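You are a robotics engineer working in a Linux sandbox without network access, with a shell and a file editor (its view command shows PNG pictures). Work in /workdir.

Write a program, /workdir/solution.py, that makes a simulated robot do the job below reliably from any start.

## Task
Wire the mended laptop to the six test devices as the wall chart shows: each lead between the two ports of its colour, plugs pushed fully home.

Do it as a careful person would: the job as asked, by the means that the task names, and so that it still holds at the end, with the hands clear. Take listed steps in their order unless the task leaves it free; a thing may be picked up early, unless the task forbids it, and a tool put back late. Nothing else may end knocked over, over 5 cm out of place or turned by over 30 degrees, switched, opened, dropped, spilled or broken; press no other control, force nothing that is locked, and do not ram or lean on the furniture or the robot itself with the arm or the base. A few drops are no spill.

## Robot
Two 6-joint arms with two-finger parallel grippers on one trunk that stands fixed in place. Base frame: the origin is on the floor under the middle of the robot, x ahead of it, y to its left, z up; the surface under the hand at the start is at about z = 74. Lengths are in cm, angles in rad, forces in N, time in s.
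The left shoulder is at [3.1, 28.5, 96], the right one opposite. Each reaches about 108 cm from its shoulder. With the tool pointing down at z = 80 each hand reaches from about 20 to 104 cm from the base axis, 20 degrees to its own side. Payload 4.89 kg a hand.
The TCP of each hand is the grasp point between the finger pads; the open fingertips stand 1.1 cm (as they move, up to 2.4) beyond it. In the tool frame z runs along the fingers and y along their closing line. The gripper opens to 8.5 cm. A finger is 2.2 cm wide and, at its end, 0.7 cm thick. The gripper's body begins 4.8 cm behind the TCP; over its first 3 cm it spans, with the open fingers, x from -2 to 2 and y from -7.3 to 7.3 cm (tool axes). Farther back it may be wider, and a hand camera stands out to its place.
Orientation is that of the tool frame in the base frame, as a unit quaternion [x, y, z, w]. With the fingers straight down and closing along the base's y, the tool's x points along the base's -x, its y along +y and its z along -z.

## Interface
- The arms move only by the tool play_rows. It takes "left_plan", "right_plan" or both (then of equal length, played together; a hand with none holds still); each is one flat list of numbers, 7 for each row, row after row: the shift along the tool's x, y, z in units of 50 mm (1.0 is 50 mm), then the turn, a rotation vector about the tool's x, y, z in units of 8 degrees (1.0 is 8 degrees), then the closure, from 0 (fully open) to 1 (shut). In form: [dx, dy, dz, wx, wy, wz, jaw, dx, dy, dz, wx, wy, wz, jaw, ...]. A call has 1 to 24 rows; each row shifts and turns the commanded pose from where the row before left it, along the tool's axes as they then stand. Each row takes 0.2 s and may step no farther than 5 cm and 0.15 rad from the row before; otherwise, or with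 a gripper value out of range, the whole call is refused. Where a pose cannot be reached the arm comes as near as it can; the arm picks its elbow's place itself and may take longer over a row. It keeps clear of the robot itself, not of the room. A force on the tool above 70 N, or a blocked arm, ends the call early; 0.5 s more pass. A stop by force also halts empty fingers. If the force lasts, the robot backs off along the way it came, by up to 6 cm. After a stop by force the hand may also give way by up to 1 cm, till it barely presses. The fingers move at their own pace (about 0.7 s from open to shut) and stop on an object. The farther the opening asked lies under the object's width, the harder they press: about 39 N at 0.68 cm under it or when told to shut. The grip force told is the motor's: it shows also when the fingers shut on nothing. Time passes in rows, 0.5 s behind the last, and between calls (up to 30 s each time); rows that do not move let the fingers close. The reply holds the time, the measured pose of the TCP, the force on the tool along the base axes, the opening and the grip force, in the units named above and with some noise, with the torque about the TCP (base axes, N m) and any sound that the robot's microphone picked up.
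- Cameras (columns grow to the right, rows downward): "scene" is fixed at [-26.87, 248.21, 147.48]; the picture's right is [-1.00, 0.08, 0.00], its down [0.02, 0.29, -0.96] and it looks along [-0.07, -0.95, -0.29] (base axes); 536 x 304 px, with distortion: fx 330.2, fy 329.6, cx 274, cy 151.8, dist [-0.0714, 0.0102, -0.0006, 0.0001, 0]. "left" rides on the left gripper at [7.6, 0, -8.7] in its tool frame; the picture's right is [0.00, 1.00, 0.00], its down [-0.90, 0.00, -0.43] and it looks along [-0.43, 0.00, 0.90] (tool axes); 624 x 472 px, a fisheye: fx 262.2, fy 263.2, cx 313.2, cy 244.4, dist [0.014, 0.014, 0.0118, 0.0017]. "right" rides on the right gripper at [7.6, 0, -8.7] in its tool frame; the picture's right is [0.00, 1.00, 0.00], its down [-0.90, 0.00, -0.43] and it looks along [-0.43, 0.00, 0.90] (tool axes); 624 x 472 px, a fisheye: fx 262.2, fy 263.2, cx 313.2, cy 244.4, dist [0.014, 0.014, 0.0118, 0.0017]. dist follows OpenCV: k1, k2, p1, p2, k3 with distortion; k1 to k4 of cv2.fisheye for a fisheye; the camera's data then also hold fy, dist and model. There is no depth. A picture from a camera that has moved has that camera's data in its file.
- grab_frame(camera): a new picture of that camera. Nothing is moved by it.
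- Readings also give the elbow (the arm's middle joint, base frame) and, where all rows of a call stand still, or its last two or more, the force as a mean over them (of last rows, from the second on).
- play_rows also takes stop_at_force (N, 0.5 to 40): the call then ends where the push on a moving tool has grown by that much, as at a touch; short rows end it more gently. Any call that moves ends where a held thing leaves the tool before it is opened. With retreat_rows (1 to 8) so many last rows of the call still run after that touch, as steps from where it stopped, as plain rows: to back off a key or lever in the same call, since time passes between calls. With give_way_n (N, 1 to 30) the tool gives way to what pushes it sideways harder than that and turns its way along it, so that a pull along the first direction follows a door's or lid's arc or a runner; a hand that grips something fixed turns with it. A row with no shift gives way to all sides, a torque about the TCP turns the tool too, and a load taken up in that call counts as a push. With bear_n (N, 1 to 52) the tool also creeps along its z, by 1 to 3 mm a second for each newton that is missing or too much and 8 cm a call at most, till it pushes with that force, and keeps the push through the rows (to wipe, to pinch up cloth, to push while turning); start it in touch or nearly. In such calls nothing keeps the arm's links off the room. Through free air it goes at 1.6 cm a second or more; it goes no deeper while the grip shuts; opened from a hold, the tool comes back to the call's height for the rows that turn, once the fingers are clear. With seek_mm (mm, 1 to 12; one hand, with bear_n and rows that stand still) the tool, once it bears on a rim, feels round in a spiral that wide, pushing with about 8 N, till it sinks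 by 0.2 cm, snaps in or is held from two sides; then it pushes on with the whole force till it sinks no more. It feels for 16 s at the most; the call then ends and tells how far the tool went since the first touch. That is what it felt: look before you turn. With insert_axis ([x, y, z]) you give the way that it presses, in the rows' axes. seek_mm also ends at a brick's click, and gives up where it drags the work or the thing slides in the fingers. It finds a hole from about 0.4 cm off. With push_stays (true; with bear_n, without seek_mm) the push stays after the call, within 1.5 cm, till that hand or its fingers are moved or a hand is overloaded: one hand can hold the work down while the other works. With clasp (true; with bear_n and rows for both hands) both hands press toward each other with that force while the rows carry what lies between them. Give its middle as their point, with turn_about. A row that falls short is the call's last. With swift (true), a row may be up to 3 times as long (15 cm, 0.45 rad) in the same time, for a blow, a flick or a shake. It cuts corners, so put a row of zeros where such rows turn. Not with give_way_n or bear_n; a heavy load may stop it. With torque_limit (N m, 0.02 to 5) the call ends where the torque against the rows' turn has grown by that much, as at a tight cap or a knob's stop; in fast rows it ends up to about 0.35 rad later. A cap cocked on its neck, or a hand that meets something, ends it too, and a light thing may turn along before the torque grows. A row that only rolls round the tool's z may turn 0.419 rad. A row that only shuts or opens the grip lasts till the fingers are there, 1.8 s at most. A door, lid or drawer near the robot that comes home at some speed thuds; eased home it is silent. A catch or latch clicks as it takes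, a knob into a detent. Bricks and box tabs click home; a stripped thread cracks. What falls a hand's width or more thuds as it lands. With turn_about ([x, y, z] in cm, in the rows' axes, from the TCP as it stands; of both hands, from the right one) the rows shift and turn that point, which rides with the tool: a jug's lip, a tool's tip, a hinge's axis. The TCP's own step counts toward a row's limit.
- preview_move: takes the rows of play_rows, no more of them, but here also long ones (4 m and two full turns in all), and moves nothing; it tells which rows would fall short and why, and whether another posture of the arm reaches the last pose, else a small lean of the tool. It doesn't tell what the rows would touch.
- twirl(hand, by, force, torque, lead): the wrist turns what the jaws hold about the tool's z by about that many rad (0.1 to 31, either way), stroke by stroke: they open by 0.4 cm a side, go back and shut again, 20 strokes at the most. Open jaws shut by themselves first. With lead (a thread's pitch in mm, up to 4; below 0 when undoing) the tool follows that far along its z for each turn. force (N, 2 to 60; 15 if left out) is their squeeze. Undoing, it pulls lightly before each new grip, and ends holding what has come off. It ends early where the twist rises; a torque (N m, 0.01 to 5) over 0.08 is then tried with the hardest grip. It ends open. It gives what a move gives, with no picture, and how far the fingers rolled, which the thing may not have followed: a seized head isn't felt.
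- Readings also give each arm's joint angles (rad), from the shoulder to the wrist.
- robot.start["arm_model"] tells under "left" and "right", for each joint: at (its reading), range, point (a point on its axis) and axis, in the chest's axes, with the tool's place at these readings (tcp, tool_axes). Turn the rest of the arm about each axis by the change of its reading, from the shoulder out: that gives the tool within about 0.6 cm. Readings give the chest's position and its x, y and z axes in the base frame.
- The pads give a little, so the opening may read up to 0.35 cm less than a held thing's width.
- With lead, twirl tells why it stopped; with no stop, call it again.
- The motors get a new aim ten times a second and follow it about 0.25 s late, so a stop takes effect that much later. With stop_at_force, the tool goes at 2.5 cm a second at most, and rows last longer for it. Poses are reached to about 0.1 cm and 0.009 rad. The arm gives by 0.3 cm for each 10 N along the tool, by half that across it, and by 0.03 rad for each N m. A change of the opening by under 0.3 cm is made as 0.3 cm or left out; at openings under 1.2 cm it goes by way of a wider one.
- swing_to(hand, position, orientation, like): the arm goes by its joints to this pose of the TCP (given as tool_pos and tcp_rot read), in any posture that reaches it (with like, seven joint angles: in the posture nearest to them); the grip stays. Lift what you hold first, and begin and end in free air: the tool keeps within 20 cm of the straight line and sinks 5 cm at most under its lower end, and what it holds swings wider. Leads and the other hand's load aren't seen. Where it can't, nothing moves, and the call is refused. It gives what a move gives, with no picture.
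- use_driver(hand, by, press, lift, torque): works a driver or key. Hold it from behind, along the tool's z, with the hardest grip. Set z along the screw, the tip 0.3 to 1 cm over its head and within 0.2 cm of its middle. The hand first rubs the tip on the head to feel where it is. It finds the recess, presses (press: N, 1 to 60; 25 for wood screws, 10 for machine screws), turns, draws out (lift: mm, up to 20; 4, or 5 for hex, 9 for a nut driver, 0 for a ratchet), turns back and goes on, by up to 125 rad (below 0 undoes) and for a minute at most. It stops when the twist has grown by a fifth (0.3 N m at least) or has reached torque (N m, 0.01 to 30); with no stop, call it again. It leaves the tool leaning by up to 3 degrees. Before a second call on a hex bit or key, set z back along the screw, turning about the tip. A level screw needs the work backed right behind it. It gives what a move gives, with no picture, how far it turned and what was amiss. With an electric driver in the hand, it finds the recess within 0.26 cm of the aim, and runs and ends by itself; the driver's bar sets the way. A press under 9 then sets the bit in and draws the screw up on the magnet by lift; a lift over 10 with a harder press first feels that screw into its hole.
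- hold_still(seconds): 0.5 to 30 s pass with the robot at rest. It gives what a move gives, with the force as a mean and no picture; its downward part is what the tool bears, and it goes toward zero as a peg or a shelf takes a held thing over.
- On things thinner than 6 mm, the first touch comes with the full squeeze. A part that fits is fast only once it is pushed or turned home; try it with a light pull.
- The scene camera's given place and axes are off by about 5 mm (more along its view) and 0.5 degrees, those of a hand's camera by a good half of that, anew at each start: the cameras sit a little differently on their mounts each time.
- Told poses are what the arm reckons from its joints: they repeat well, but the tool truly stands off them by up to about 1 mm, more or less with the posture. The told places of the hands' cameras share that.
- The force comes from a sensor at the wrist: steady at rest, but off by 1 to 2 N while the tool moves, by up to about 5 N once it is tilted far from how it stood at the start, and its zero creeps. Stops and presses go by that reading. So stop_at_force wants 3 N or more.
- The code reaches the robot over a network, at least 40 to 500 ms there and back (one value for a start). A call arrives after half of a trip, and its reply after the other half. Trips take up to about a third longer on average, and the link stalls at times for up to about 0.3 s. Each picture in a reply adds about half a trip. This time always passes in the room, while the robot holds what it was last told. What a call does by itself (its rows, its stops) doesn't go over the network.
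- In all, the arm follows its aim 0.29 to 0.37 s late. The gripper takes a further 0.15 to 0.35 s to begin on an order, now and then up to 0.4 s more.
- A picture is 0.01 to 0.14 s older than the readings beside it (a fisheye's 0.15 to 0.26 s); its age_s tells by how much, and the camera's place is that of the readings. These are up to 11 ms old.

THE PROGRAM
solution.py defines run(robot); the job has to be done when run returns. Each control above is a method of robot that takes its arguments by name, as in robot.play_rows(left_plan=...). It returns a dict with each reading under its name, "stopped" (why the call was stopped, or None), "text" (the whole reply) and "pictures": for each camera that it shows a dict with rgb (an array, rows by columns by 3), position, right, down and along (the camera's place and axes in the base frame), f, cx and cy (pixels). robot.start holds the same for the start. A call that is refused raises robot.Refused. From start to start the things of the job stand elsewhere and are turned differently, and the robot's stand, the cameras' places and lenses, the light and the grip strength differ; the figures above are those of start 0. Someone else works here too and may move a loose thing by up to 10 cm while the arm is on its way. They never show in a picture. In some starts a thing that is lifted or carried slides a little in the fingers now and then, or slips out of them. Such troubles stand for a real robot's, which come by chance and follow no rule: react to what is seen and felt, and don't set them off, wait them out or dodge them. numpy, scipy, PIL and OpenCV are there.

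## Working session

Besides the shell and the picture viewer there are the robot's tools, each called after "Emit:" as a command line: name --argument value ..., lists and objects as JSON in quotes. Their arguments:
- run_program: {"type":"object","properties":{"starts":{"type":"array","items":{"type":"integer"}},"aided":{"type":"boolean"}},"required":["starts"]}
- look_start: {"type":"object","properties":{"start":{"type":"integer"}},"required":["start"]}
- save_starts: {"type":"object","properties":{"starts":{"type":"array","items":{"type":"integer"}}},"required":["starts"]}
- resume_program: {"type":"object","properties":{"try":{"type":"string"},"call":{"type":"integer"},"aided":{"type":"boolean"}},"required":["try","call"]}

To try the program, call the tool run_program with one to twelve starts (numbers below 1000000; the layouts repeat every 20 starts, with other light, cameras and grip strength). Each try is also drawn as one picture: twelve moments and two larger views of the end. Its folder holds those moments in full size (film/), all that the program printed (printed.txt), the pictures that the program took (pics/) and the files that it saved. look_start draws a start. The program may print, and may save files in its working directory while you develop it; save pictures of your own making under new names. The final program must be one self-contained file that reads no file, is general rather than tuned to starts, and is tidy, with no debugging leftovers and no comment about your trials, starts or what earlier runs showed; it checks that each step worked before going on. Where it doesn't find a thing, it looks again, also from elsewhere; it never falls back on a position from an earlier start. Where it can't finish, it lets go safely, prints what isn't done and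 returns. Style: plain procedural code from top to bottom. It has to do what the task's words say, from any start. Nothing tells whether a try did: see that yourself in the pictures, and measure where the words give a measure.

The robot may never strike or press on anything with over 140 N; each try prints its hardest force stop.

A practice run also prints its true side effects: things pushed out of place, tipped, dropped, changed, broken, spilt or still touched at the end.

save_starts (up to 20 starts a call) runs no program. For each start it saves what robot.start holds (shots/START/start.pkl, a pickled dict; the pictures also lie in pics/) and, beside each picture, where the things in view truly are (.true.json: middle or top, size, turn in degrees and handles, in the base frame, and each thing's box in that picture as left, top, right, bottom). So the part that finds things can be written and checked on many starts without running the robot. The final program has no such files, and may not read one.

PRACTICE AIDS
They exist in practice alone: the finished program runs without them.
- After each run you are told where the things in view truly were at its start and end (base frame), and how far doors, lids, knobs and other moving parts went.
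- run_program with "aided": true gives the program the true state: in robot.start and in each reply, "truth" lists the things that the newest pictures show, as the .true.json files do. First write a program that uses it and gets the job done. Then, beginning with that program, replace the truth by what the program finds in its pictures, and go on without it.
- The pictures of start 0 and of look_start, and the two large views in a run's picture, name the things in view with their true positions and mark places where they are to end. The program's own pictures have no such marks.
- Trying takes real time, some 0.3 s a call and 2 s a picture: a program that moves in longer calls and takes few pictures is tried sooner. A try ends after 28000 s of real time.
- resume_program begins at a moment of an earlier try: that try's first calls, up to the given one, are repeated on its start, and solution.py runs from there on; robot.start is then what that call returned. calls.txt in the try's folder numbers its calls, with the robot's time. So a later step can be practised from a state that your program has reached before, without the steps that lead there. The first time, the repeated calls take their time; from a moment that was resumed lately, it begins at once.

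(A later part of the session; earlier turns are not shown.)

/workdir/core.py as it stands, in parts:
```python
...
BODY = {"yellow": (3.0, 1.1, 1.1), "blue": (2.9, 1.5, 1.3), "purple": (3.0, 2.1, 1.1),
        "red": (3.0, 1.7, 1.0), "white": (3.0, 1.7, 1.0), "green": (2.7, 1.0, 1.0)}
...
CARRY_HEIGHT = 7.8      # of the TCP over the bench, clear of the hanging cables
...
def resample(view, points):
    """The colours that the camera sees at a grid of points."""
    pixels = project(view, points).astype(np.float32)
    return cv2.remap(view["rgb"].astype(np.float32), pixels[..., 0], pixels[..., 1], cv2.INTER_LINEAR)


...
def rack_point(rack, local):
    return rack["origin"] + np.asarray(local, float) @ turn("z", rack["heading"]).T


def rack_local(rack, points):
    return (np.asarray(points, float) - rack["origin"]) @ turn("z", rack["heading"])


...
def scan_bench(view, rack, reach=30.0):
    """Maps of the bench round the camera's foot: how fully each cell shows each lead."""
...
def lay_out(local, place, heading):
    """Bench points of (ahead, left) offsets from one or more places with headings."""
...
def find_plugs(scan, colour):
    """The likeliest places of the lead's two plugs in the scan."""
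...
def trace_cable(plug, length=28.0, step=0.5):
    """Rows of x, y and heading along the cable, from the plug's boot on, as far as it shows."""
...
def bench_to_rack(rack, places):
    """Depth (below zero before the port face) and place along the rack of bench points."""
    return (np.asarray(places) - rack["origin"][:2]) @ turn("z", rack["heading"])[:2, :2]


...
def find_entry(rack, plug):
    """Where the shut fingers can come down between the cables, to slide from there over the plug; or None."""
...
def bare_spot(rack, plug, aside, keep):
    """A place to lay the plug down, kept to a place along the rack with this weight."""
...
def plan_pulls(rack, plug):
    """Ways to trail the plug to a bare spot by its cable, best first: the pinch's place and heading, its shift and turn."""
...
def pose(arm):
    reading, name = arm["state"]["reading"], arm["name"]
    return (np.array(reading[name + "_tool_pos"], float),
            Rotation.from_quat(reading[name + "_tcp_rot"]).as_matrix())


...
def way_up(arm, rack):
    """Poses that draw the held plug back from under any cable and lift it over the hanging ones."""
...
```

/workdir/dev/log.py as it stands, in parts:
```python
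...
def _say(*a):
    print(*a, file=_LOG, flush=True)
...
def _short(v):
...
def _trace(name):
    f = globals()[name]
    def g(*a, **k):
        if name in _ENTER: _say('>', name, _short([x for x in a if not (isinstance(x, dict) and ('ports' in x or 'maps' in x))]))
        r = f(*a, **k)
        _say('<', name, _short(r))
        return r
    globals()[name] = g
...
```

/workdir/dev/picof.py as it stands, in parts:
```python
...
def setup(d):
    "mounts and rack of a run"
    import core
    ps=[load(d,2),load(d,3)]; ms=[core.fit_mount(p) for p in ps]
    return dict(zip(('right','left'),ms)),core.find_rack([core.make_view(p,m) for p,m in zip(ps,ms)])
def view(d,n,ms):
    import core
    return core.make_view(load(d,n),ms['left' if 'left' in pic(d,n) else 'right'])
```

```bash
cd /workdir && cat src/f_job.py
```

```text
# -------------------------------------------------------------------- survey

def park(arm):
    position, frame = pose(arm)
    move(arm, ([*position[:2], max(position[2], 94.0)], frame), ([50.0, 45.0 * arm["side"], 98.0], tool_frame(0, 0)))


def survey_rack(arms):
    """Calibrate both cameras and find the rack; or None."""
    for x, y, z, lean in ((52, 24, 98, 45), (46, 20, 100, 48), (56, 28, 97, 40), (42, 26, 104, 42)):
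        move_both(arms, [([x, y * arm["side"], z], tool_frame(0, lean)) for arm in arms])
        pictures = [snapshot(arm) for arm in arms]
        for arm, picture in zip(arms, pictures):
            if arm["mount"] is None:
                arm["mount"] = fit_mount(picture)
        if all(arm["mount"] is not None for arm in arms):
            rack = find_rack([make_view(picture, arm["mount"]) for arm, picture in zip(arms, pictures)])
            if rack:
                return rack
    return None


def measure_ports(arm, rack):
    """Place the ports on this hand's side as this hand sees them from close by."""
    for slots, middle in ((LAPTOP_SLOTS, 4.0), (DEVICE_SLOTS, 30.2)):
        middle *= arm["side"]
        near = [port for port in rack["ports"] if port["slot"] in slots and abs(port["slot"] - middle) < 15]
        for back, aside, lean in ((4.5, 0, 32), (5.5, 1.5, 36), (4.5, -1.5, 30), (6.5, 0, 40)):
            goal, frame = rack_point(rack, [-back, middle + aside, 8.5]), tool_frame(rack["heading"], lean)
            move(arm, (goal + [-3, 0, 8], frame), (goal, frame), rest=2)
            fitted = fit_ports(look(arm), rack, near)
            move(arm, (goal + [-3, 0, 8], frame))
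            if fitted:
                for port in near:
                    if port["colour"] in arm["colours"]:
                        port["place"] = rack_point(fitted, [0, port["slot"], PORT_HEIGHT])
                break


def lead_ports(rack, colour):
    """The lead's port on its device and on the laptop."""
    return sorted((port for port in rack["ports"] if port["colour"] == colour), key=lambda port: -abs(port["slot"]))


def hover(arm, rack, foot, height, lean):
    """Take a picture with the camera this high above a place."""
    frame = tool_frame(rack["heading"], lean)
    goal = np.array([*foot[:2], BENCH_Z + height]) - frame @ CAMERA_AT
    position, held_frame = pose(arm)
    move(arm, ([*position[:2], max(position[2], 88.0)], held_frame), (goal, frame), rest=1)
    return look(arm)


def find_ends(arm, rack, colours, attempt):
    """The loose plugs of these leads, outermost first, as seen from as many places as it takes."""
    loose = {colour: sum(not port["filled"] for port in lead_ports(rack, colour)) for colour in colours}
    ends = {colour: [] for colour in colours}
    views = ((-9, 22), (-9, 4), (-9, 38), (-25, 32), (-25, 8), (-9, -14), (-25, -14), (-18, 50))
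    for x, y in views[attempt % 3:] + views[:attempt % 3]:
        scan = scan_bench(hover(arm, rack, rack_point(rack, [x, y * arm["side"], 0]), 34, -8), rack)
        for colour in colours:
            plugs = sorted(ends[colour] + find_plugs(scan, colour), key=lambda plug: -plug["trust"])
            ends[colour] = [plug for i, plug in enumerate(plugs) if all(
                np.linalg.norm(plug["place"] - other["place"]) > 1.4 for other in plugs[:i])][:loose[colour]]
        if all(sum(plug["trust"] > 0.6 for plug in ends[colour]) == loose[colour] for colour in colours):
            break
    return {colour: sorted(plugs, key=lambda plug: -outward(arm, rack, plug)) for colour, plugs in ends.items()}


def outward(arm, rack, plug):
    """How far the plug lies from the rack's middle toward this hand's end."""
    return arm["side"] * bench_to_rack(rack, plug["place"])[1]


def look_closely(arm, rack, guess):
    """The plug as seen from right above it; or None if it is no longer there."""
    scan = scan_bench(hover(arm, rack, guess["place"] + [-2.0, 0.0], 24, -8), rack)
    plug = min(find_plugs(scan, guess["colour"]), default=None,
               key=lambda plug: np.linalg.norm(plug["place"] - guess["place"]))
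    if plug is None or np.linalg.norm(plug["place"] - guess["place"]) > 3.0:
        return None
    return dict(plug, cable=trace_cable(plug), overview=guess["scan"])


# ------------------------------------------------------------------ handling

def come_down(arm, entry, place, heading, lean, top, gap):
    """Bring the fingers down round a thing until they touch. How high over the bench that is.

    They enter shut and open just over the thing's top, which sweeps hanging cables aside.
    """
    start, frame = pose_on_bench(entry, heading, lean)
    goal = pose_on_bench(place, heading, lean)[0]
    set_gap(arm, 0)
    move(arm, ([*start[:2], pose(arm)[0][2]], frame), (start + 6.0 * UP, frame), rest=1)
    move(arm, (start + top * UP, frame), (goal + top * UP, frame), step=0.5, stop_at_force=5)
    set_gap(arm, gap)
    play([(arm, still_rows(arm, 1))])
    if move(arm, (goal + 0.6 * UP, frame), step=0.3, stop_at_force=5):
        move(arm, (goal - 0.4 * UP, frame), step=0.1, stop_at_force=3.5)
    return pose(arm)[0][2] - goal[2] + TOUCH_GIVE


def shut(arm):
    set_gap(arm, 0)
    play([(arm, still_rows(arm, 2))])
    return finger_gap(arm)


def holds(arm, colour):
    return abs(finger_gap(arm) - BODY[colour][1]) < 0.2


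def ease(arm):
    """Give way to a cable that pulls the hand sideways."""
    for _ in range(4):
        pull = tool_force(arm) * [1, 1, 0]
        if np.linalg.norm(pull) < 2.5:
            return
        nudge(arm, 1.5 * pull / np.linalg.norm(pull), rows=3, rest=2, stop_at_force=5)


def let_go(arm, play_each_side):
    """Open and rise clear, gently, as a taut cable may cling to the fingers."""
    set_gap(arm, finger_gap(arm) + 2 * play_each_side)
    play([(arm, still_rows(arm, 2))])
    for _ in range(6):
        position, frame = pose(arm)
        if move(arm, ([*(position - 3.0 * frame[:, 2])[:2], 88.5], frame), step=1.0, stop_at_force=4):
            return
        ease(arm)


def pull_free(arm, rack, plug, attempt):
    """Pinch the plug's cable and trail the plug to a bare spot. False if there is nowhere to pinch."""
    plans = plan_pulls(rack, plug)
    if not plans:
        return False
    place, heading, shift, swing = plans[attempt % len(plans)]
    if come_down(arm, place, place, heading, 0, 1.5, CABLE + 2 * PLAY) < 0.3 and 0.1 < shut(arm) < CABLE + 0.2:
        position, frame = pose(arm)
        turned = tool_frame(np.clip(heading + swing, -WRIST_RANGE, WRIST_RANGE), 0)
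        move(arm, (position + 0.6 * UP, frame), (position + [*shift, 0.6], turned), step=1.0, stop_at_force=5)
        ease(arm)
    let_go(arm, WIDE_PLAY)
    return True


def grip_plug(arm, plug, entry):
    """Grip a plug where it lies. The plug in the tool frame; or None if the grip is no good for seating it."""
    colour, heading = plug["colour"], grip_heading(plug)
    _, width, height = BODY[colour]
    landing = come_down(arm, entry, grip_place(plug), heading, LEAN, height + 0.25, width + 2 * PLAY)
    if landing < 0.25:
        shut(arm)
        if holds(arm, colour):
            position, frame = pose(arm)
            rest = ([*plug["place"], BENCH_Z + landing + height / 2] - position) @ frame * [1, 0, 1]
            return held_plug(colour, rest) if heading == plug["heading"] else None
    if landing < 0.75:      # a cable may lie beside it: shut the fingers over that
        set_gap(arm, width + 2 * PLAY)
        play([(arm, still_rows(arm, 1))])
        nudge(arm, max(CABLE + 0.1 - landing, 0.1) * UP, rest=1)
        shut(arm)
    return None


def pose_at_port(rack, port, held, distance):
    """The tool's pose with the held plug level and its tip this far before the port."""
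    frame = tool_frame(rack["heading"], LEAN + held["pitch"])
    return port["place"] - distance * heading_axes(rack["heading"])[0] - frame @ held["tip"], frame


def tip_offset(arm, rack, port, held):
    """Where the held plug's tip is from the port's mouth, along the rack's axes."""
    position, frame = pose(arm)
    return (position + frame @ held["tip"] - port["place"]) @ turn("z", rack["heading"])


def way_up(arm, rack):
    """Poses that draw the held plug back from under any cable and lift it over the hanging ones."""
    position, frame = pose(arm)
    x, y, _ = rack_local(rack, position)
    back = position + 2.0 * frame[:, 0] * [1, 1, 0] + 0.8 * UP
    back[:2] = position[:2] if frame[:, 0] @ heading_axes(rack["heading"])[0] > 0 else back[:2]
    return (back, frame), (rack_point(rack, [min(x, -10.0), y, CARRY_HEIGHT]), frame)


def carry(arm, rack, port, held):
    """Bring the held plug before its port. True if nothing caught and it is still held."""
    staging, level = pose_at_port(rack, port, held, 7.0)
    return move(arm, *way_up(arm, rack), (staging + 1.4 * UP, level), pose_at_port(rack, port, held, 1.8),
                step=2.0, stop_at_force=8) and holds(arm, held["colour"])


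def line_up(arm, rack, port, held, lift):
    """Bring the tip close before the port in small steps, each making up for the last one's error."""
    for distance in (1.2, 0.8, 0.45):
        nudge(arm, turn("z", rack["heading"]) @ ([-distance, 0, lift] - tip_offset(arm, rack, port, held)), rest=1)


def press(arm, rack, travel, force):
    """Push toward the rack until the force is met, then take the load off."""
    ahead, resting = heading_axes(rack["heading"])[0], tool_force(arm)
    travel += force / STIFFNESS + 0.3
    nudge(arm, travel * ahead, rows=min(24, math.ceil(travel / 0.1)), stop_at_force=force)
    load = (resting - tool_force(arm)) @ ahead
    if load > 4.0:
        nudge(arm, -load / STIFFNESS * ahead)


def push_home(arm, rack, port, held):
    """Push the lined-up plug in, and on with more force as long as it goes deeper. True if it snapped home."""
    snaps, needed = arm["state"]["snaps"], 0.25
    for force in (22, 32, 34, 34, 34):
        press(arm, rack, TIP[port["colour"]][0] - tip_offset(arm, rack, port, held)[0], force)
        if arm["state"]["snaps"] > snaps:
            press(arm, rack, 0.0, 16)
            return True
        depth = tip_offset(arm, rack, port, held)[0]
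        if not needed < depth < TIP[port["colour"]][0] + 0.3:
            break
        needed = depth + 0.04
    return False


def seat_plug(arm, rack, port, held):
    """Seat the plug that is held before its port, trying a little higher and lower if it jams. True if it is home."""
    ahead = heading_axes(rack["heading"])[0]
    at_rest = held
    for by_sight, lift in ((True, 0.0), (True, 0.0), (False, 0.0), (True, 0.15), (True, -0.15)):
        line_up(arm, rack, port, held, lift)
        seen = see_held(look(arm, on_tool=True), held) if by_sight else at_rest
        if seen is None or not clears_rack(rack, *pose_at_port(rack, port, seen, -TIP[port["colour"]][0]), 0.15):
            return False
        if abs(seen["pitch"] - held["pitch"]) > 3.0 or abs(seen["up"] - held["up"]) > 0.08:
            held = seen
            move(arm, pose_at_port(rack, port, held, 1.8), step=0.7)
            line_up(arm, rack, port, held, lift)
        if push_home(arm, rack, port, held):
            return True
        depth = tip_offset(arm, rack, port, held)[0]
        nudge(arm, -(depth + 1.8) * ahead, rows=5)
        if not holds(arm, port["colour"]):
            return False
        if depth < 0.25:    # it met the face, which tells how far ahead of the fingers it is
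            rest = held["rest"] + [0.05 - depth, 0, 0] @ tool_frame(0, LEAN)
            held = held_plug(held["colour"], rest, 0.0, held["up"], held["pitch"])
    return False


def put_down(arm, rack, plug, spot):
    """Lay the held plug on a spot, or as near to it as its cable lets it go, pointing at the rack."""
    heading = np.clip(rack["heading"] + grip_heading(plug) - plug["heading"], -WRIST_RANGE, WRIST_RANGE)
    goal, frame = pose_on_bench(spot, heading, LEAN)
    ease(arm)
    move(arm, *way_up(arm, rack), ([*goal[:2], BENCH_Z + CARRY_HEIGHT], frame), step=2.0, stop_at_force=6)
    ease(arm)
    position, frame = pose(arm)
    move(arm, ([*position[:2], goal[2] + 0.1], frame), step=0.4, stop_at_force=4)


def take_plug(arm, rack, plug, entry, port, lane):
    """Seat the plug in its port or, where a lane is given, lay it there. False if it couldn't be gripped."""
    held = grip_plug(arm, plug, entry)
    gripped = holds(arm, plug["colour"])
    if held is not None and lane is None:
        port["filled"] = carry(arm, rack, port, held) and seat_plug(arm, rack, port, held)
    if not port["filled"] and holds(arm, plug["colour"]):
        aside, keep = (bench_to_rack(rack, plug["place"])[1], 0.3) if lane is None else (lane, 2.0)
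        put_down(arm, rack, plug, bare_spot(rack, plug, aside, keep))
    let_go(arm, PLAY if port["filled"] else WIDE_PLAY)
    return gripped


def press_again(arm, rack, port, standoff):
    """Grip the port's plug and push it home. False if the fingers find none there."""
    colour = port["colour"]
    _, width, height = BODY[colour]
    goal, frame = pose_on_bench(port["place"][:2], rack["heading"], LEAN)
    goal = goal - (GRIP_BACK + standoff) * heading_axes(rack["heading"])[0]
    goal[2] += port["place"][2] - height / 2 - BENCH_Z
    clear = goal - 3.0 * frame[:, 2]
    set_gap(arm, width + 2 * PLAY)
    move(arm, (clear + 5.0 * UP, frame), (clear, frame), rest=1)
    reached = move(arm, (goal, frame), step=0.5, stop_at_force=5)
    empty = reached and shut(arm) < width - 0.2
    if reached and holds(arm, colour):
        press(arm, rack, standoff, 26)
    let_go(arm, PLAY)
    return not empty


# ------------------------------------------------------------------- the job

def in_the_way(arm, rack, port, ends):
    """The leads whose laptop end would get under the cable of this port's lead where it now lies, outermost first."""
    found = []
    for colour, plugs in ends.items():
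        device, laptop = lead_ports(rack, colour)
        if plugs and not laptop["filled"]:
            short = abs(device["slot"]) - outward(arm, rack, plugs[-1])
            if colour != port["colour"] and short > LANE + 2.0 or port is device and len(plugs) == 2 and short < 3.0:
                found.append(colour)
    return found


def wire_port(arm, rack, port):
    """Seat the port's plug, after laying the ends that are in the way beside their device's cable."""
    colours = arm["colours"][:arm["colours"].index(port["colour"]) + 1]
    tries = dict.fromkeys(colours, 0)
    while tries[port["colour"]] < MOST_TRIES and port["place"] is not None and not port["filled"]:
        open_leads = [colour for colour in colours if not all(end["filled"] for end in lead_ports(rack, colour))]
        ends = find_ends(arm, rack, open_leads, tries[port["colour"]])
        first = next((colour for colour in in_the_way(arm, rack, port, ends) if tries[colour] < 3), None)
        colour = first or port["colour"]
        device, laptop = lead_ports(rack, colour)
        target, lane = (laptop, device["slot"] - LANE * arm["side"]) if first else (port, None)
        attempt, tries[colour] = tries[colour], tries[colour] + 1
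        plug = look_closely(arm, rack, ends[colour][0 if target is device else -1]) if ends[colour] else None
        if plug is None:
            continue
        entry = find_entry(rack, plug)
        if (entry is None or attempt % 3 == 2) and pull_free(arm, rack, plug, attempt // 3):
            continue
        if entry is not None and not take_plug(arm, rack, plug, entry, target, lane):
            tries[colour] += attempt % 3 == 0


def standoffs(arm, rack, ports):
    """How far the plug of each of some neighbouring ports stands off; None where none shows from either side."""
    middle = np.mean([port["slot"] for port in ports])
    found = [None] * len(ports)
    for aside in (0.0, 3.0, -3.0):
        view = hover(arm, rack, rack_point(rack, [-12.0, middle + aside, 0]), 25.0, 8)
        found = [old if old is not None and old < HOME else plug_standoff(view, rack, port)
                 for old, port in zip(found, ports)]
        if all(standoff is not None and standoff < HOME for standoff in found):
            break
    return found


def inspect_side(arm, rack):
    """Press this hand's plugs once more, as cables may have worked them loose, and note which are home."""
    for slots in (DEVICE_SLOTS, LAPTOP_SLOTS):
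        ports = [port for port in rack["ports"]
                 if port["colour"] in arm["colours"] and port["slot"] in slots and port["place"] is not None]
        if not ports:
            continue
        for port, standoff in zip(ports, standoffs(arm, rack, ports)):
            if port["filled"] or standoff is not None:
                port["filled"] = press_again(arm, rack, port, max(standoff or 0.0, 0.0))
        for port, standoff in zip(ports, standoffs(arm, rack, ports)):
            port["filled"] &= standoff is None or standoff < HOME
    park(arm)


def run(robot):
    state = {"robot": robot, "reading": robot.start, "snaps": 0}
    arms = [{"name": name, "side": side, "state": state, "jaw": 0.0, "mount": None} for name, side in SIDES.items()]
    rack = survey_rack(arms)
    if rack is None:
        print("Not done: the rack of devices was not found, so no lead is wired.")
        return
    for arm in arms:
        devices = [port for port in rack["ports"] if port["slot"] in DEVICE_SLOTS and port["slot"] * arm["side"] > 0]
        arm["colours"] = [port["colour"] for port in sorted(devices, key=lambda port: -abs(port["slot"]))]
        park(arm)
    for arm in arms:
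        measure_ports(arm, rack)
        park(arm)

    # Device ends from the outermost lead in, laptop ends from the innermost out: each cable is laid over the last.
    for _ in range(3):
        for end, ranks in ((0, (0, 1)), (0, (2,)), (1, (2,)), (1, (1, 0))):
            for arm in arms:
                for rank in ranks:
                    wire_port(arm, rack, lead_ports(rack, arm["colours"][rank])[end])
                park(arm)
        for arm in arms:
            inspect_side(arm, rack)
        if all(port["filled"] for port in rack["ports"]):
            return
    for port in rack["ports"]:
        if not port["filled"]:
            where = "the laptop" if port["slot"] in LAPTOP_SLOTS else "its device"
            print(f"Not done: the {port['colour']} lead is not home in {where}.")
```

```bash
cd /workdir && cat dev/log.py dev/story.py dev/rect.py dev/picof.py dev/draw.py dev/mkresume.py; ls runs
```

```text
# ---- development logging
import pickle, time as _time
_LOG = open('log.txt', 'w')
_REC = []
np.set_printoptions(precision=2, suppress=True, linewidth=200)
def _say(*a):
    print(*a, file=_LOG, flush=True)
_CAP = 1400
class _Late(BaseException): pass
class _Spy:
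    def __init__(s, robot):
        s.robot, s.start, s.Refused, s.n = robot, robot.start, robot.Refused, 0
    def __getattr__(s, name):
        def call(**kw):
            s.n += 1
            r = getattr(s.robot, name)(**kw)
            if name == 'grab_frame':
                _say(f'  #{s.n} pic {kw["camera"]}')
                if r.get('truth'): _REC.append(('truth', s.n, r['truth']))
            elif name != 'preview_move':
                if r['t'] > _CAP: raise _Late()
                h = 'left' if 'left_plan' in kw else kw.get('hand', 'right')
                lim = {k: v for k, v in kw.items() if 'plan' not in k and k != 'insert_axis'}
                _say(f'  #{s.n} t={r["t"]:.1f} {h[0]} n={len(kw.get(h + "_plan", [])) // 7} {lim or ""} p={np.array(r[h + "_tool_pos"])} F={np.array(r[h + "_ft_force"])} T={np.array(r[h + "_torque"])} gap={r[h + "_finger_gap"]} {(r["stopped"] or "").replace("the force on the tool changed by as much as was asked","FORCE").split("; the commanded")[0]}')
                if 'heard' in r['text']:
                    _say('     HEARD', [l for l in r['text'].split('\n') if 'heard' in l], repr(r.get('heard')))
            return r
        return call
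def _short(v):
        if 'maps' in v: return 'scan'
        if 'rgb' in v: return 'view'
        if 'ports' in v: return f'rack({v["origin"]},{v["heading"]:.2f})'
        if 'jaw' in v: return v['name']
        if 'slot' in v: return f'port({v["colour"]},{v["slot"]},{v["place"]})'
        if 'pitch' in v: return f'held({v["colour"]},tip={v["tip"]},up={v["up"]:.2f},pitch={v["pitch"]:.1f})'
        if 'fit' in v: return f'plug({v["colour"]},{v["place"]},{v["heading"]:.0f},fit={v["fit"]:.2f},free={v.get("free")},under={v.get("under") or ""},to={v.get("port", {}).get("slot")})'
    if isinstance(v, (list, tuple)): return '[' + ', '.join(_short(x) for x in v) + ']'
    if isinstance(v, float): return f'{v:.2f}'
    return str(v)
def _trace(name):
    f = globals()[name]
    def g(*a, **k):
        if name in _ENTER: _say('>', name, _short([x for x in a if not (isinstance(x, dict) and ('ports' in x or 'maps' in x))]))
        r = f(*a, **k)
        _say('<', name, _short(r))
        return r
    globals()[name] = g
_ENTER = ('grip_plug', 'seat_plug', 'pull_free', 'put_down', 'press_again', 'wire_side', 'inspect_side')
for _n in 'survey_rack fit_ports look_closely plan_pull come_down grip_plug carry push_home pull_free put_down see_held seat_plug press_again wire_side inspect_side standoffs bare_spot find_pinch'.split():
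    if _n in globals(): _trace(_n)
_list = list_plugs
def list_plugs(arm, rack):
    plugs = _list(arm, rack)
    _say('  efforts', *[f"{p['colour']}{bench_to_rack(rack, p['place']).round().astype(int)}>{p['port']['slot']:.0f}:{effort(rack, p, plugs):.0f}" for p in plugs if p['colour'] in arm['colours']])
    return plugs
_press, _push = press, push_home
def push_home(arm, rack, port, held):
    global _AT
    _AT = (port, held)
    _say('   start', tip_offset(arm, rack, port, held))
    return _push(arm, rack, port, held)
def press(arm, rack, travel, force):
    before = pose(arm)[0]
    _press(arm, rack, travel, force)
    if force == 26:
        _say('   repress moved', pose(arm)[0] - before, 'standoff', round(travel, 2))
        return
    o = tip_offset(arm, rack, *_AT)
    _say('   pressed', force, 'short', round(TIP[_AT[0]['colour']][0] - o[0], 2), o[1:], arm['state']['snaps'])
_run = run
def run(robot):
    try:
        _run(_Spy(robot))
    except _Late:
        print('dev time cap'); _say('! time cap')
    finally:
        pickle.dump(_REC, open('rec.pkl', 'wb'))
"compact story of runs"
import sys,re
for d in sys.argv[1:]:
    out=[]; n=t=0
    for l in open(d+'/log.txt'):
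        m=re.match(r'\s+#(\d+) pic',l)
        if m: n=m[1]
        m=re.match(r'\s+#\d+ t=([\d.]+)',l)
        if m: t=m[1]
        if l.startswith('< look_closely'):
            m=re.search(r'plug\((\w+),.*\],(-?\d+),fit.*free=(\w+).*to=([-\d.]+)',l)
            out.append(f'| {m[1][:3]}>{float(m[4]):.0f}'+(f'@{m[2]}°' if abs(int(m[2]))>60 else '') if m else f'| LOST#{n}')
        elif l.startswith('> pull_free'): out.append(f'PULL#{n}')
        elif l.startswith('< see_held'):
            m=re.search(r'up=(.*),pitch=(.*)\)',l)
            if not m: out.append(f'UNSEEN#{n}')
            elif abs(float(m[1]))>.08 or abs(float(m[2]))>3: out.append(f'({m[1]},{m[2]}°#{n})')
        elif l.startswith('   pressed'):
            last=l.split()[3]
            if l.split()[1]!='22' and l.split()[1]!='16': out.append('hard')
        elif l.startswith('< push_home False'): out.append(f'JAM{last}#{n}')
        elif l.startswith(('< find_pinch None','< grip_plug None','< carry False','> put_down','< press_again False','!')): out.append(' '.join(l.split()[1:3]).split(' [')[0].upper()+f'#{n}')
        elif l.startswith('   repress'):
            x=float(l.split('[')[1].split()[0])
            if abs(x)>.15: out.append(f'REPRESS{x}#{n}')
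        elif 'HEARD' in l and "'snap'" not in l: out.append(l.split()[-1].upper()+f'#{n}')
        elif l.startswith('< standoffs'):
            v=eval(l[12:])
            if any(x is None or abs(x)>.22 for x in v): out.append(f'standoffs{v}#{n}')
    print(d[5:],f't={t}',' '.join(out), '**'+open(d+'/printed.txt').read().strip()[-200:].replace('\n',' '))
"rect.py [size] RUNDIR callno... [RUNDIR callno...] -> v/m.png: bench seen from above, rack at the top, round the camera foot"
import sys; sys.path[:0]=['.','dev']
import numpy as np,cv2,core,picof
a=sys.argv[1:]; half=float(a.pop(0)) if a[0].replace('.','').isdigit() else 20
tiles=[]
for x in a:
    if not x.isdigit(): d=x; ms,rack=picof.setup(d); continue
    v=picof.view(d,int(x),ms); g=2*half/420
    cx=min(v['at'][0],rack['origin'][0]+2-half)
    X,Y=np.meshgrid(cx+half-np.arange(420)*g,v['at'][1]+half-np.arange(420)*g,indexing='ij')
    im=core.resample(v,np.stack([X,Y,0*X+74.5],-1))[...,::-1].astype(np.uint8).copy()
    cv2.putText(im,f'{d[5:]} #{x} y{v["at"][1]-rack["origin"][1]:.0f}',(4,412),0,.45,(0,0,0),1); tiles.append(im)
c=min(len(tiles),3 if len(tiles) in (5,6,9) else 4)
while len(tiles)%c: tiles.append(0*tiles[0])
cv2.imwrite('v/m.png',np.vstack([np.hstack(tiles[i:i+c]) for i in range(0,len(tiles),c)]))
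import sys,glob,re
def pic(d,n):
    "file of the picture taken by call n"
    calls=[int(m[1]) for l in open(d+'/log.txt') for m in [re.match(r'\s+#(\d+) pic',l)] if m]
    fs=sorted([f for f in glob.glob(d+'/pics/*.png') if '/000_' not in f],key=lambda f:int(f.split('/')[-1].split('_')[0]))
    return fs[calls.index(n)]
if __name__=='__main__':
    d=None; out=[]
    for a in sys.argv[1:]:
        if a.isdigit(): out.append(pic(d,int(a)))
        else: d=a
    print(' '.join(out))
def load(d,n):
    import json,cv2
    f=pic(d,n); p=json.load(open(f[:-4]+'.json')); p['rgb']=cv2.imread(f)[...,::-1].copy(); return p
def setup(d):
    "mounts and rack of a run"
    import core
    ps=[load(d,2),load(d,3)]; ms=[core.fit_mount(p) for p in ps]
    return dict(zip(('right','left'),ms)),core.find_rack([core.make_view(p,m) for p,m in zip(ps,ms)])
def view(d,n,ms):
    import core
    return core.make_view(load(d,n),ms['left' if 'left' in pic(d,n) else 'right'])
PAINT={'yellow':(0,220,255),'red':(0,0,255),'purple':(200,0,160),'blue':(255,80,0),'green':(0,200,0),'white':(255,255,255)}
def draw_scan(sc,rack,plugs,k=2):
    im=np.clip(sum(sc['maps'][c][...,None]*np.array(PAINT[c]) for c in PAINT)+40*sc['seen'][...,None],0,255).astype(np.uint8)
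    im=cv2.resize(im,None,fx=k,fy=k)
    px=lambda p:np.int32(np.round((np.asarray(p)[...,:2]-sc['corner'])/GRAIN*k+(k-1)/2))
    for p in plugs:
        L,w,_=BODY[p['colour']]; ok=is_free(sc,rack,p); col=(0,255,0) if ok else (0,128,255)
        for sgn in (-1,1):
            a,b=sgn*(w/2+.35),sgn*(w/2+PLAY+FINGER_THICK+.2)
            cv2.polylines(im,[px(lay_out([[-1.3,a],[1.3,a],[1.3,b],[-1.3,b]],grip_place(p),p['heading']))],True,col,1)
        cv2.polylines(im,[px(trace_cable(sc,p))],False,(255,255,0),1)
    return np.ascontiguousarray(np.rot90(im[::-1],1))
# mkresume.py RUNDIR -> dev/_ctx.py with context(robot) rebuilding arms and rack for resumed experiments
import sys,re; sys.path[:0]=['.','dev']
from picof import *
import numpy as np
d=sys.argv[1]; ms,rack=setup(d); txt=open(d+'/log.txt').read()
fits=[(np.array(m[1].split(),float),float(m[2])) for m in re.finditer(r'< fit_ports rack\(\[([^\]]*)\],([-\d.]+)\)',txt)]
import core
for p in rack['ports']:
    hand=0 if p['colour'] in ('green','red','white') else 1
    o,h=fits[2*hand+(p['slot'] in core.DEVICE_SLOTS)]
    p['place']=core.rack_point({'origin':o,'heading':h},[0,p['slot'],core.PORT_HEIGHT])
open('dev/_ctx.py','w').write(f'''from numpy import array
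def context(robot):
    state={{"robot":robot,"reading":robot.start,"snaps":0}}; ms={ms!r}; rack={rack!r}
    arms=[{{"name":n,"side":s,"state":state,"jaw":1-robot.start[n+"_finger_gap"]/FULL_GAP,"mount":ms[n]}} for n,s in SIDES.items()]
    for arm in arms:
        arm["jaw"]=max(arm["jaw"],0); arm["colours"]=[p["colour"] for p in rack["ports"] if p["slot"] in DEVICE_SLOTS and p["slot"]*arm["side"]>0]
    return arms,rack
''')
002_start0
003_start0
004_start0
007_start1
007_start12
007_start14
007_start16
007_start2
007_start5
008_start0
008_start1
008_start2
008_start5
009_start1
009_start14
009_start16
009_start2
009_start5
009_start8
010_start14
010_start29
010_start37
010_start53
011_start2
011_start5
011_start8
012_start2
012_start8
013_start2
014_start3
014_start4
015_start10
015_start11
015_start13
015_start15
015_start17
015_start18
015_start19
015_start6
015_start7
015_start9
```

```bash
cd /workdir && cat dev/layouts.py && python dev/layouts.py 0 1 2 3 4 5 6 7 8 9 && ls v | head -50
```

```text
import sys,pickle; sys.path[:0]=['.','dev']
import numpy as np,cv2,core,json,glob
tiles=[]
for n in map(int,sys.argv[1:]):
    s=pickle.load(open(f'shots/{n}/start.pkl','rb'))
    g=0.135
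    X,Y=np.meshgrid(82-np.arange(400)*g,50-np.arange(800)*g,indexing='ij'); P=np.stack([X,Y,0*X+74.3],-1)
    ims=[];ws=[]
    for c in ('left','right'):
        p=s['pictures'][c]; m=core.fit_mount(p); v=core.make_view(p,m if m is not None else np.zeros(7))
        im=core.resample(v,P); px=core.project(v,P)
        ok=(np.linalg.norm(px-v['centre'],axis=-1)<298)&(px[...,1]>1)&(im.mean(-1)>45)
        ims.append(im); ws.append(ok*(1000-np.linalg.norm(P-v['at'],axis=-1)-100*(px[...,1]>262)))
    im=np.where((ws[0]>ws[1])[...,None],*ims)[...,::-1].astype(np.uint8).copy()
    cv2.putText(im,str(n),(4,392),0,.8,(0,0,255),2); tiles.append(im)
cv2.imwrite('v/m.png',np.vstack([np.hstack(tiles[i:i+2]) for i in range(0,len(tiles),2)]))
a.png
b.png
cands.pkl
cases.pkl
inhand.pkl
inhand2.pkl
layouts.png
m.png
m0.png
m1.png
m2.png
m3.png
m4.png
mount.pkl
scans.pkl
src_ctx2
src_ctx3
src_ctx4a
truth.txt
```

View /workdir/v/m.png

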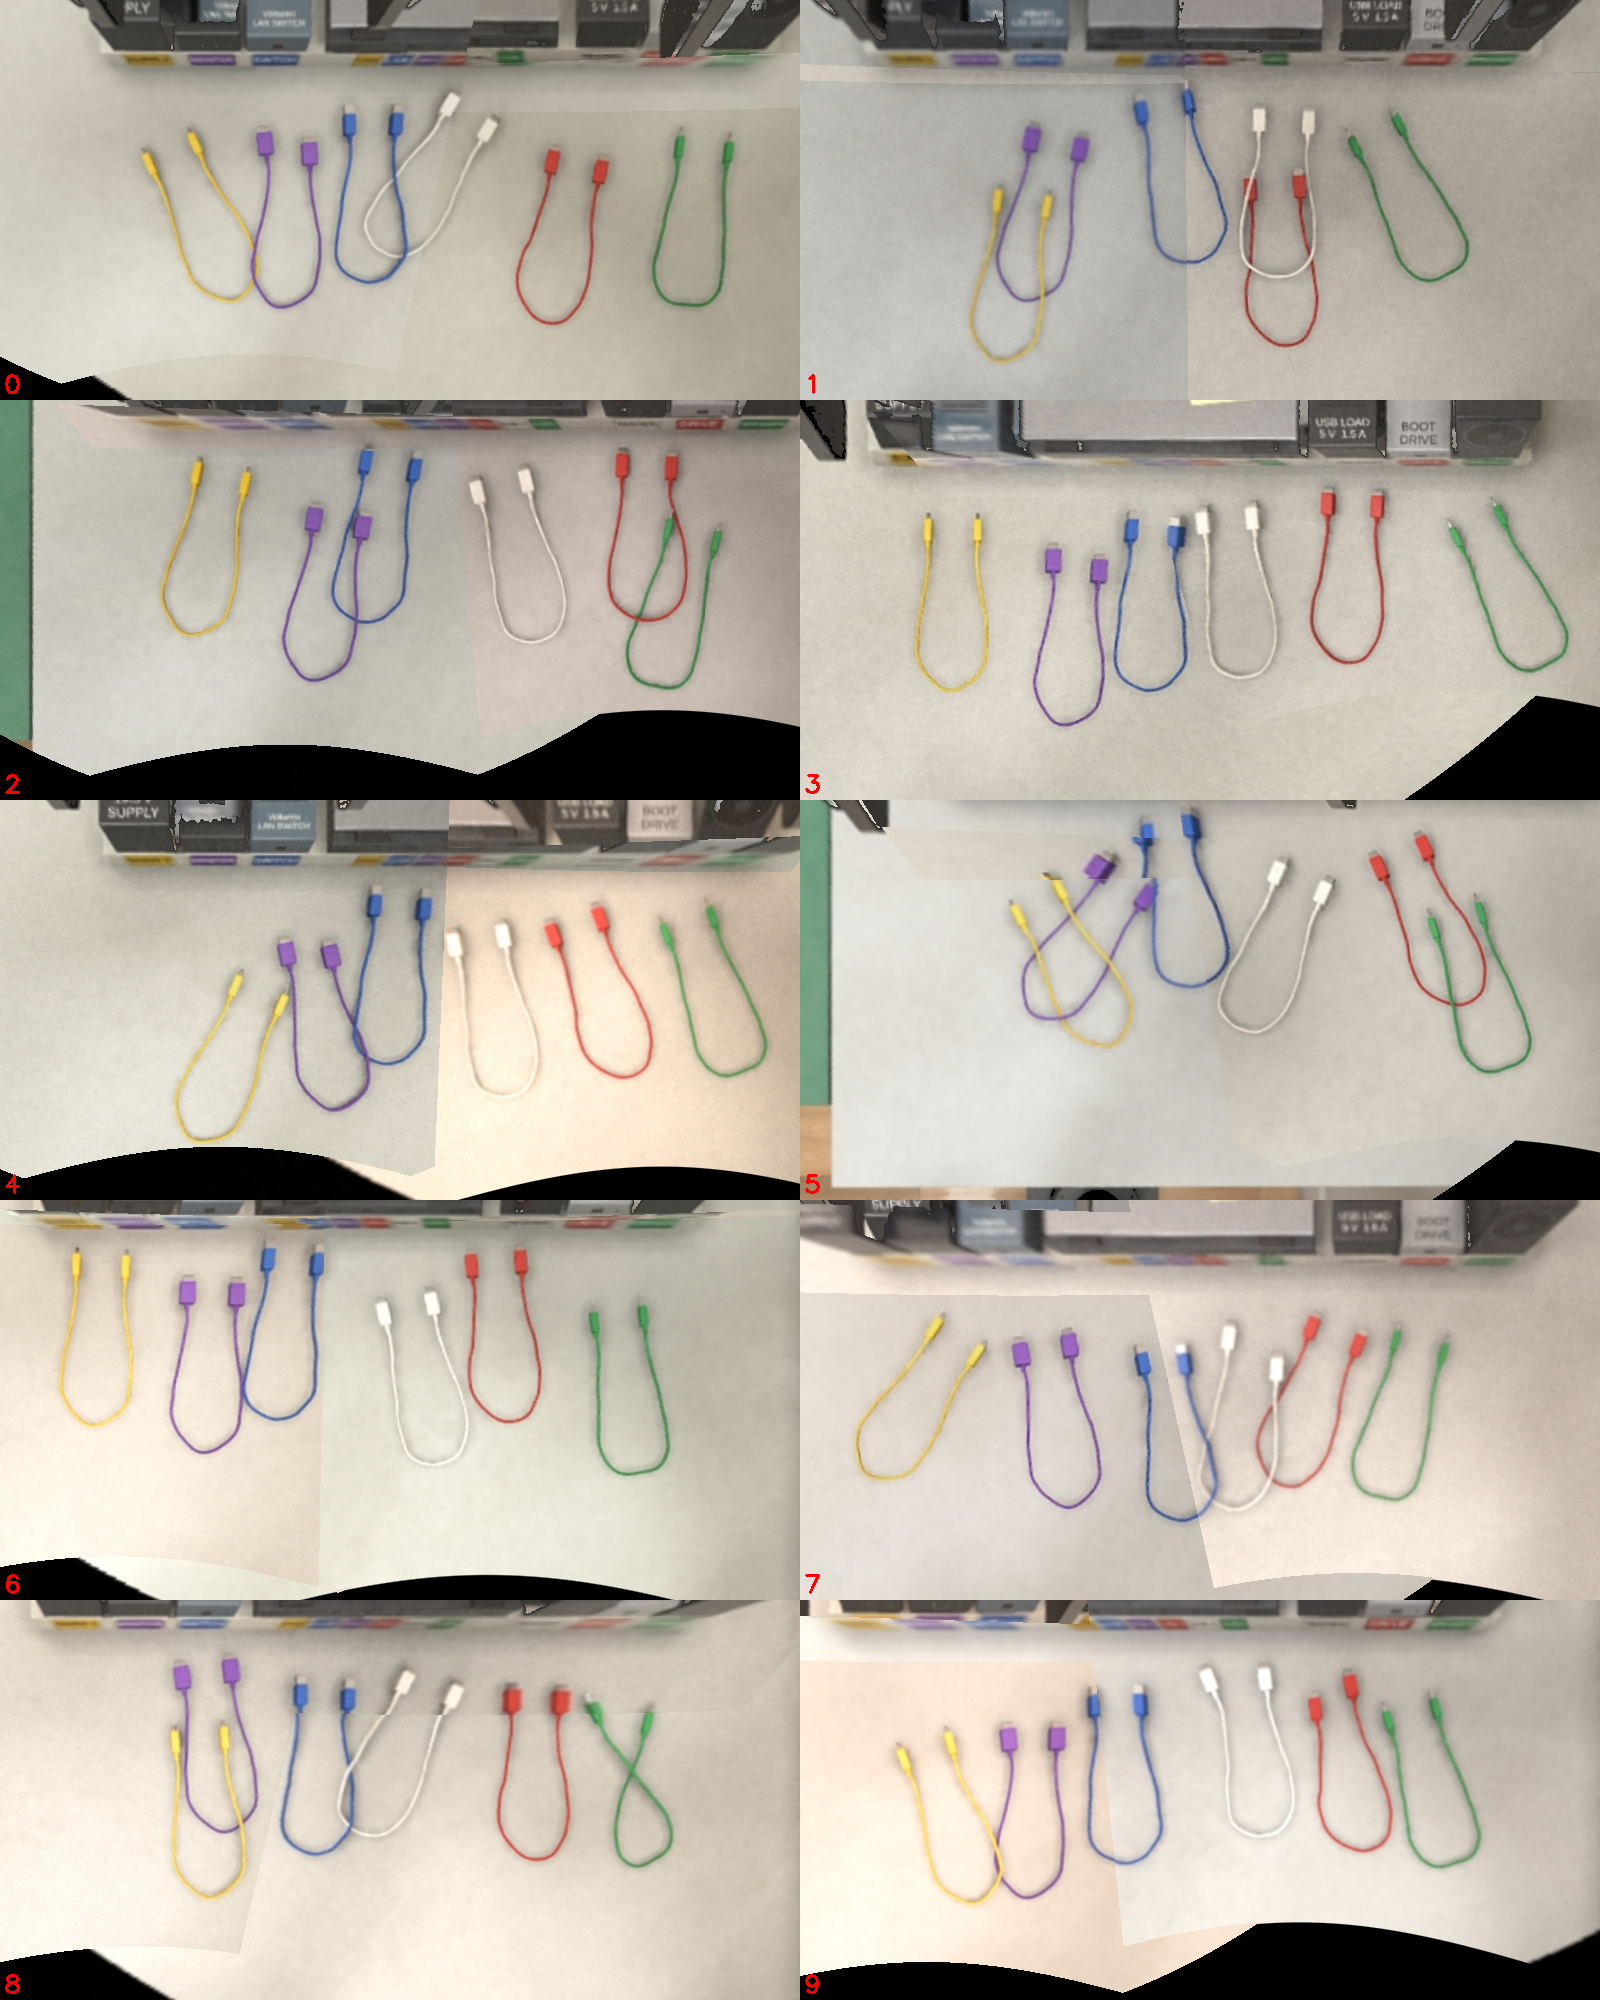

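```bash
cd /workdir && python - <<'E'
import re
p='src/f_job.py'; s=open(p).read()
old=s[s.index('def way_up'):s.index('def carry')]
new='''def way_up(arm, rack):
    """Poses that draw the held plug back from under any cable and lift it over the hanging ones."""
    position, frame = pose(arm)
    x, y, z = rack_local(rack, position)
    return [(point, frame) for point in rack_point(rack, [[x - 2, y, z + 0.8], [min(x - 2, -10), y, CARRY_HEIGHT]])]


'''
s=s.replace(old,new).replace('if tries[colour] < 3), None)','if tries[colour] < 4), None)')
open(p,'w').write(s)
p='dev/log.py'; s=open(p).read()
s=s.replace('''        if 'fit' in v: return f'plug({v["colour"]},{v["place"]},{v["heading"]:.0f},fit={v["fit"]:.2f},free={v.get("free")},under={v.get("under") or ""},to={v.get("port", {}).get("slot")})\'''',
'''        if 'trust' in v: return f'plug({v["colour"]},{v["place"]},{v["heading"]:.0f},trust={v["trust"]:.2f},rack={bench_to_rack(_RACK[0], v["place"])})'
        return '{' + ', '.join(f'{k}: {_short(x)}' for k, x in v.items()) + '}\'''')
s=s.replace("_REC = []","_REC = []\n_RACK = []")
s=s.replace("        _say('<', name, _short(r))\n","        if name == 'survey_rack': _RACK.append(r)\n        _say('<', name, _short(r[:3] if name == 'plan_pulls' else r))\n")
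a=s.index("_ENTER = ("); b=s.index("_press, _push")
s=s[:a]+'''_ENTER = ('grip_plug', 'seat_plug', 'pull_free', 'put_down', 'press_again', 'wire_port', 'inspect_side', 'take_plug', 'let_go')
for _n in 'survey_rack fit_ports find_ends in_the_way look_closely find_entry plan_pulls come_down grip_plug carry push_home pull_free put_down take_plug see_held seat_plug press_again wire_port inspect_side standoffs bare_spot let_go'.split():
    if _n in globals(): _trace(_n)
'''+s[b:]
open(p,'w').write(s)
open('dev/story.py','w').write('''"compact story of runs"
import sys,re
for d in sys.argv[1:]:
    out=[]; n=t=0; views=0; ctx=''; fmax=0
    for l in open(d+'/log.txt'):
        m=re.match(r'\\s+#(\\d+) pic',l)
        if m: n=m[1]; views+=1
        m=re.match(r'\\s+#(\\d+) t=([\\d.]+).*F=\\[([^\\]]*)\\]',l)
        if m:
            t=m[2]
            if 'FORCE' in l and ctx in('let_go','put_down'): out.append('snag' if ctx=='let_go' else '.')
            elif l.rstrip().split('gap=')[1].count(' ')>1 and 'FORCE' not in l: out.append('STOP#'+m[1]+'['+l.split('gap=')[1][5:45].strip()+']')
        if l.startswith('> '): ctx=l.split()[1]
        elif l.startswith(('< let_go','< put_down')): ctx=''
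        if l.startswith('< find_ends') and views>1: out.append(f'views{views}#{n}')
        if l.startswith(('> wire_port','< let_go','< find_ends','< look_closely')): views=0
        if l.startswith('< look_closely'):
            m=re.search(r'plug\\((\\w+),[^\\]]*\\],(-?\\d+),trust=([\\d.]+)',l)
            out.append(f'| {m[1][:3]}'+(f'@{m[2]}°' if abs(int(m[2]))>60 else '')+(f'?{m[3]}#{n}' if float(m[3])<.6 else '') if m else f'| LOST#{n}')
        elif l.startswith('> take_plug'):
            out[-1]+='>'+('lane' if not l.strip().endswith('None]') else re.search(r'port\\(\\w+,([-\\d]+)',l)[1])
        elif l.startswith('> pull_free'): out.append(f'PULL#{n}')
        elif l.startswith('< come_down') and float(l.split()[2])>.25: out.append(f'land{l.split()[2]}')
        elif l.startswith('< see_held'):
            m=re.search(r'up=(.*),pitch=(.*)\\)',l)
            if not m: out.append(f'UNSEEN#{n}')
            elif abs(float(m[1]))>.08 or abs(float(m[2]))>4: out.append(f'({m[1]},{m[2]}°#{n})')
        elif l.startswith('   pressed'):
            last=l.split()[3]
            if l.split()[1]!='22' and l.split()[1]!='16': out.append('hard')
        elif l.startswith('< push_home False'): out.append(f'JAM{last}#{n}')
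        elif l.startswith(('< find_entry None','< grip_plug None','< carry False','< seat_plug False','< press_again False','< pull_free False','!')): out.append('-'.join(l.split()[1:3]).upper()+f'#{n}')
        elif l.startswith('   repress'):
            x=float(l.split('[')[1].split()[0])
            if abs(x)>.2: out.append(f'REPRESS{x}#{n}')
        elif 'HEARD' in l and "'snap'" not in l: out.append(l.split()[-1].upper()+f'#{n}')
        elif l.startswith('< standoffs'):
            v=eval(l[12:])
            if any(x is None or abs(x)>.22 for x in v): out.append(f'standoffs{v}#{n}')
    print(d[5:],f't={t}',' '.join(out), '**'+open(d+'/printed.txt').read().strip()[-200:].replace('\\n',' '))
''')
open('dev/draw.py','w').write('''"draw.py RUNDIR callno colour ... -> v/m.png: plugs, entry and pulls found in a picture"
import sys; sys.path[:0]=['.','dev']
import numpy as np,cv2,picof,time
from core import *
def tile(v,rack,colours,half=15,N=480):
    g=2*half/N; cx=min(v['at'][0],rack['origin'][0]+2-half); cy=v['at'][1]
    X,Y=np.meshgrid(cx+half-np.arange(N)*g,cy+half-np.arange(N)*g,indexing='ij')
    im=resample(v,np.stack([X,Y,0*X+74.5],-1))[...,::-1].astype(np.uint8).copy()
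    px=lambda p:np.int32(np.round(np.stack([(cy+half-np.asarray(p)[...,1])/g,(cx+half-np.asarray(p)[...,0])/g],-1)))
    sc=scan_bench(v,rack)
    for c in colours:
      for p in find_plugs(sc,c):
        L,w,_=BODY[c]; p['cable']=trace_cable(p); p['overview']=sc
        cv2.polylines(im,[px(lay_out([[-L/2,-w/2],[L/2,-w/2],[L/2+1,0],[L/2,w/2],[-L/2,w/2]],p['place'],p['heading']))],True,(0,0,0),1)
        cv2.putText(im,f"{p['trust']:.2f}",tuple(int(x) for x in px(p['place'])+[14,0]),0,.45,(0,0,0),1)
        cv2.polylines(im,[px(p['cable'])],False,(255,255,0),1)
        e=find_entry(rack,p)
        if e is not None: cv2.polylines(im,[px(lay_out([[-1.1,-.7],[1.1,-.7],[1.1,.7],[-1.1,.7]],e,p['heading']))],True,(0,160,0),1)
        t=time.time(); pl=plan_pulls(rack,p)
        for a,h,s,sw in pl[:1]: cv2.arrowedLine(im,tuple(int(x) for x in px(a)),tuple(int(x) for x in px(a+s)),(0,128,255),1,tipLength=.08)
        b=bare_spot(rack,p,bench_to_rack(rack,p['place'])[1],.3); cv2.circle(im,tuple(int(x) for x in px(b)),5,(255,0,255),1)
        print(c,bench_to_rack(rack,p['place']).round(1),round(p['heading']),round(p['trust'],2),'pulls',len(pl),round(time.time()-t,1))
    return im
if __name__=='__main__':
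    tiles=[]
    for x in sys.argv[1:]:
        if '/' in x: d=x; ms,rack=picof.setup(d)
        elif x.isdigit(): n=int(x)
        else:
            im=tile(picof.view(d,n,ms),rack,x.split(',')); cv2.putText(im,f'{d[5:]} #{n}',(4,472),0,.45,(0,0,0),1); tiles.append(im)
    c=min(len(tiles),3 if len(tiles) in (5,6,9) else 4)
    while len(tiles)%c: tiles.append(0*tiles[0])
    cv2.imwrite('v/m.png',np.vstack([np.hstack(tiles[i:i+c]) for i in range(0,len(tiles),c)]))
''')
E
./build.sh dev/log.py && rm -f v/m.png && python dev/draw.py runs/015_start6 225 red,green,purple,yellow,blue,white runs/015_start11 182 red,green,purple,yellow,blue,white runs/015_start17 224 red,green,purple,yellow,blue,white runs/015_start18 243 red,green,purple,yellow,blue,white runs/015_start15 260 red,green,purple,yellow,blue,white runs/015_start19 264 red,green,purple,yellow,blue,white
```

```text
purple [-10.6  24.5] 99 0.76 pulls 1 0.0
yellow [-9.8  5.8] -107 0.43 pulls 11 0.1
yellow [-9.1  4.5] 179 0.38 pulls 0 0.0
blue [-18.    5.7] 178 0.37 pulls 0 0.0
green [ -8.6 -20.8] 21 0.7 pulls 23 0.2
green [-18.5 -41.3] 179 0.34 pulls 9 0.1
blue [-12.    8.3] 2 0.3 pulls 3 0.0
yellow [-13.   10.8] -61 0.53 pulls 7 0.1
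blue [-4.3 -0.1] -35 0.84 pulls 4 0.0
purple [-5.5 22.1] 2 0.81 pulls 7 0.1
blue [-21.2  11.2] 117 0.36 pulls 9 0.1
white [-20.5  14.8] -101 0.42 pulls 0 0.0
red [-23.5 -24.5] -146 0.84 pulls 0 0.0
green [-18.1 -22.6] 106 0.51 pulls 0 0.0
yellow [-8.2 32.2] 53 0.89 pulls 16 0.1
yellow [-9.9 30.4] -138 0.53 pulls 1 0.0
```

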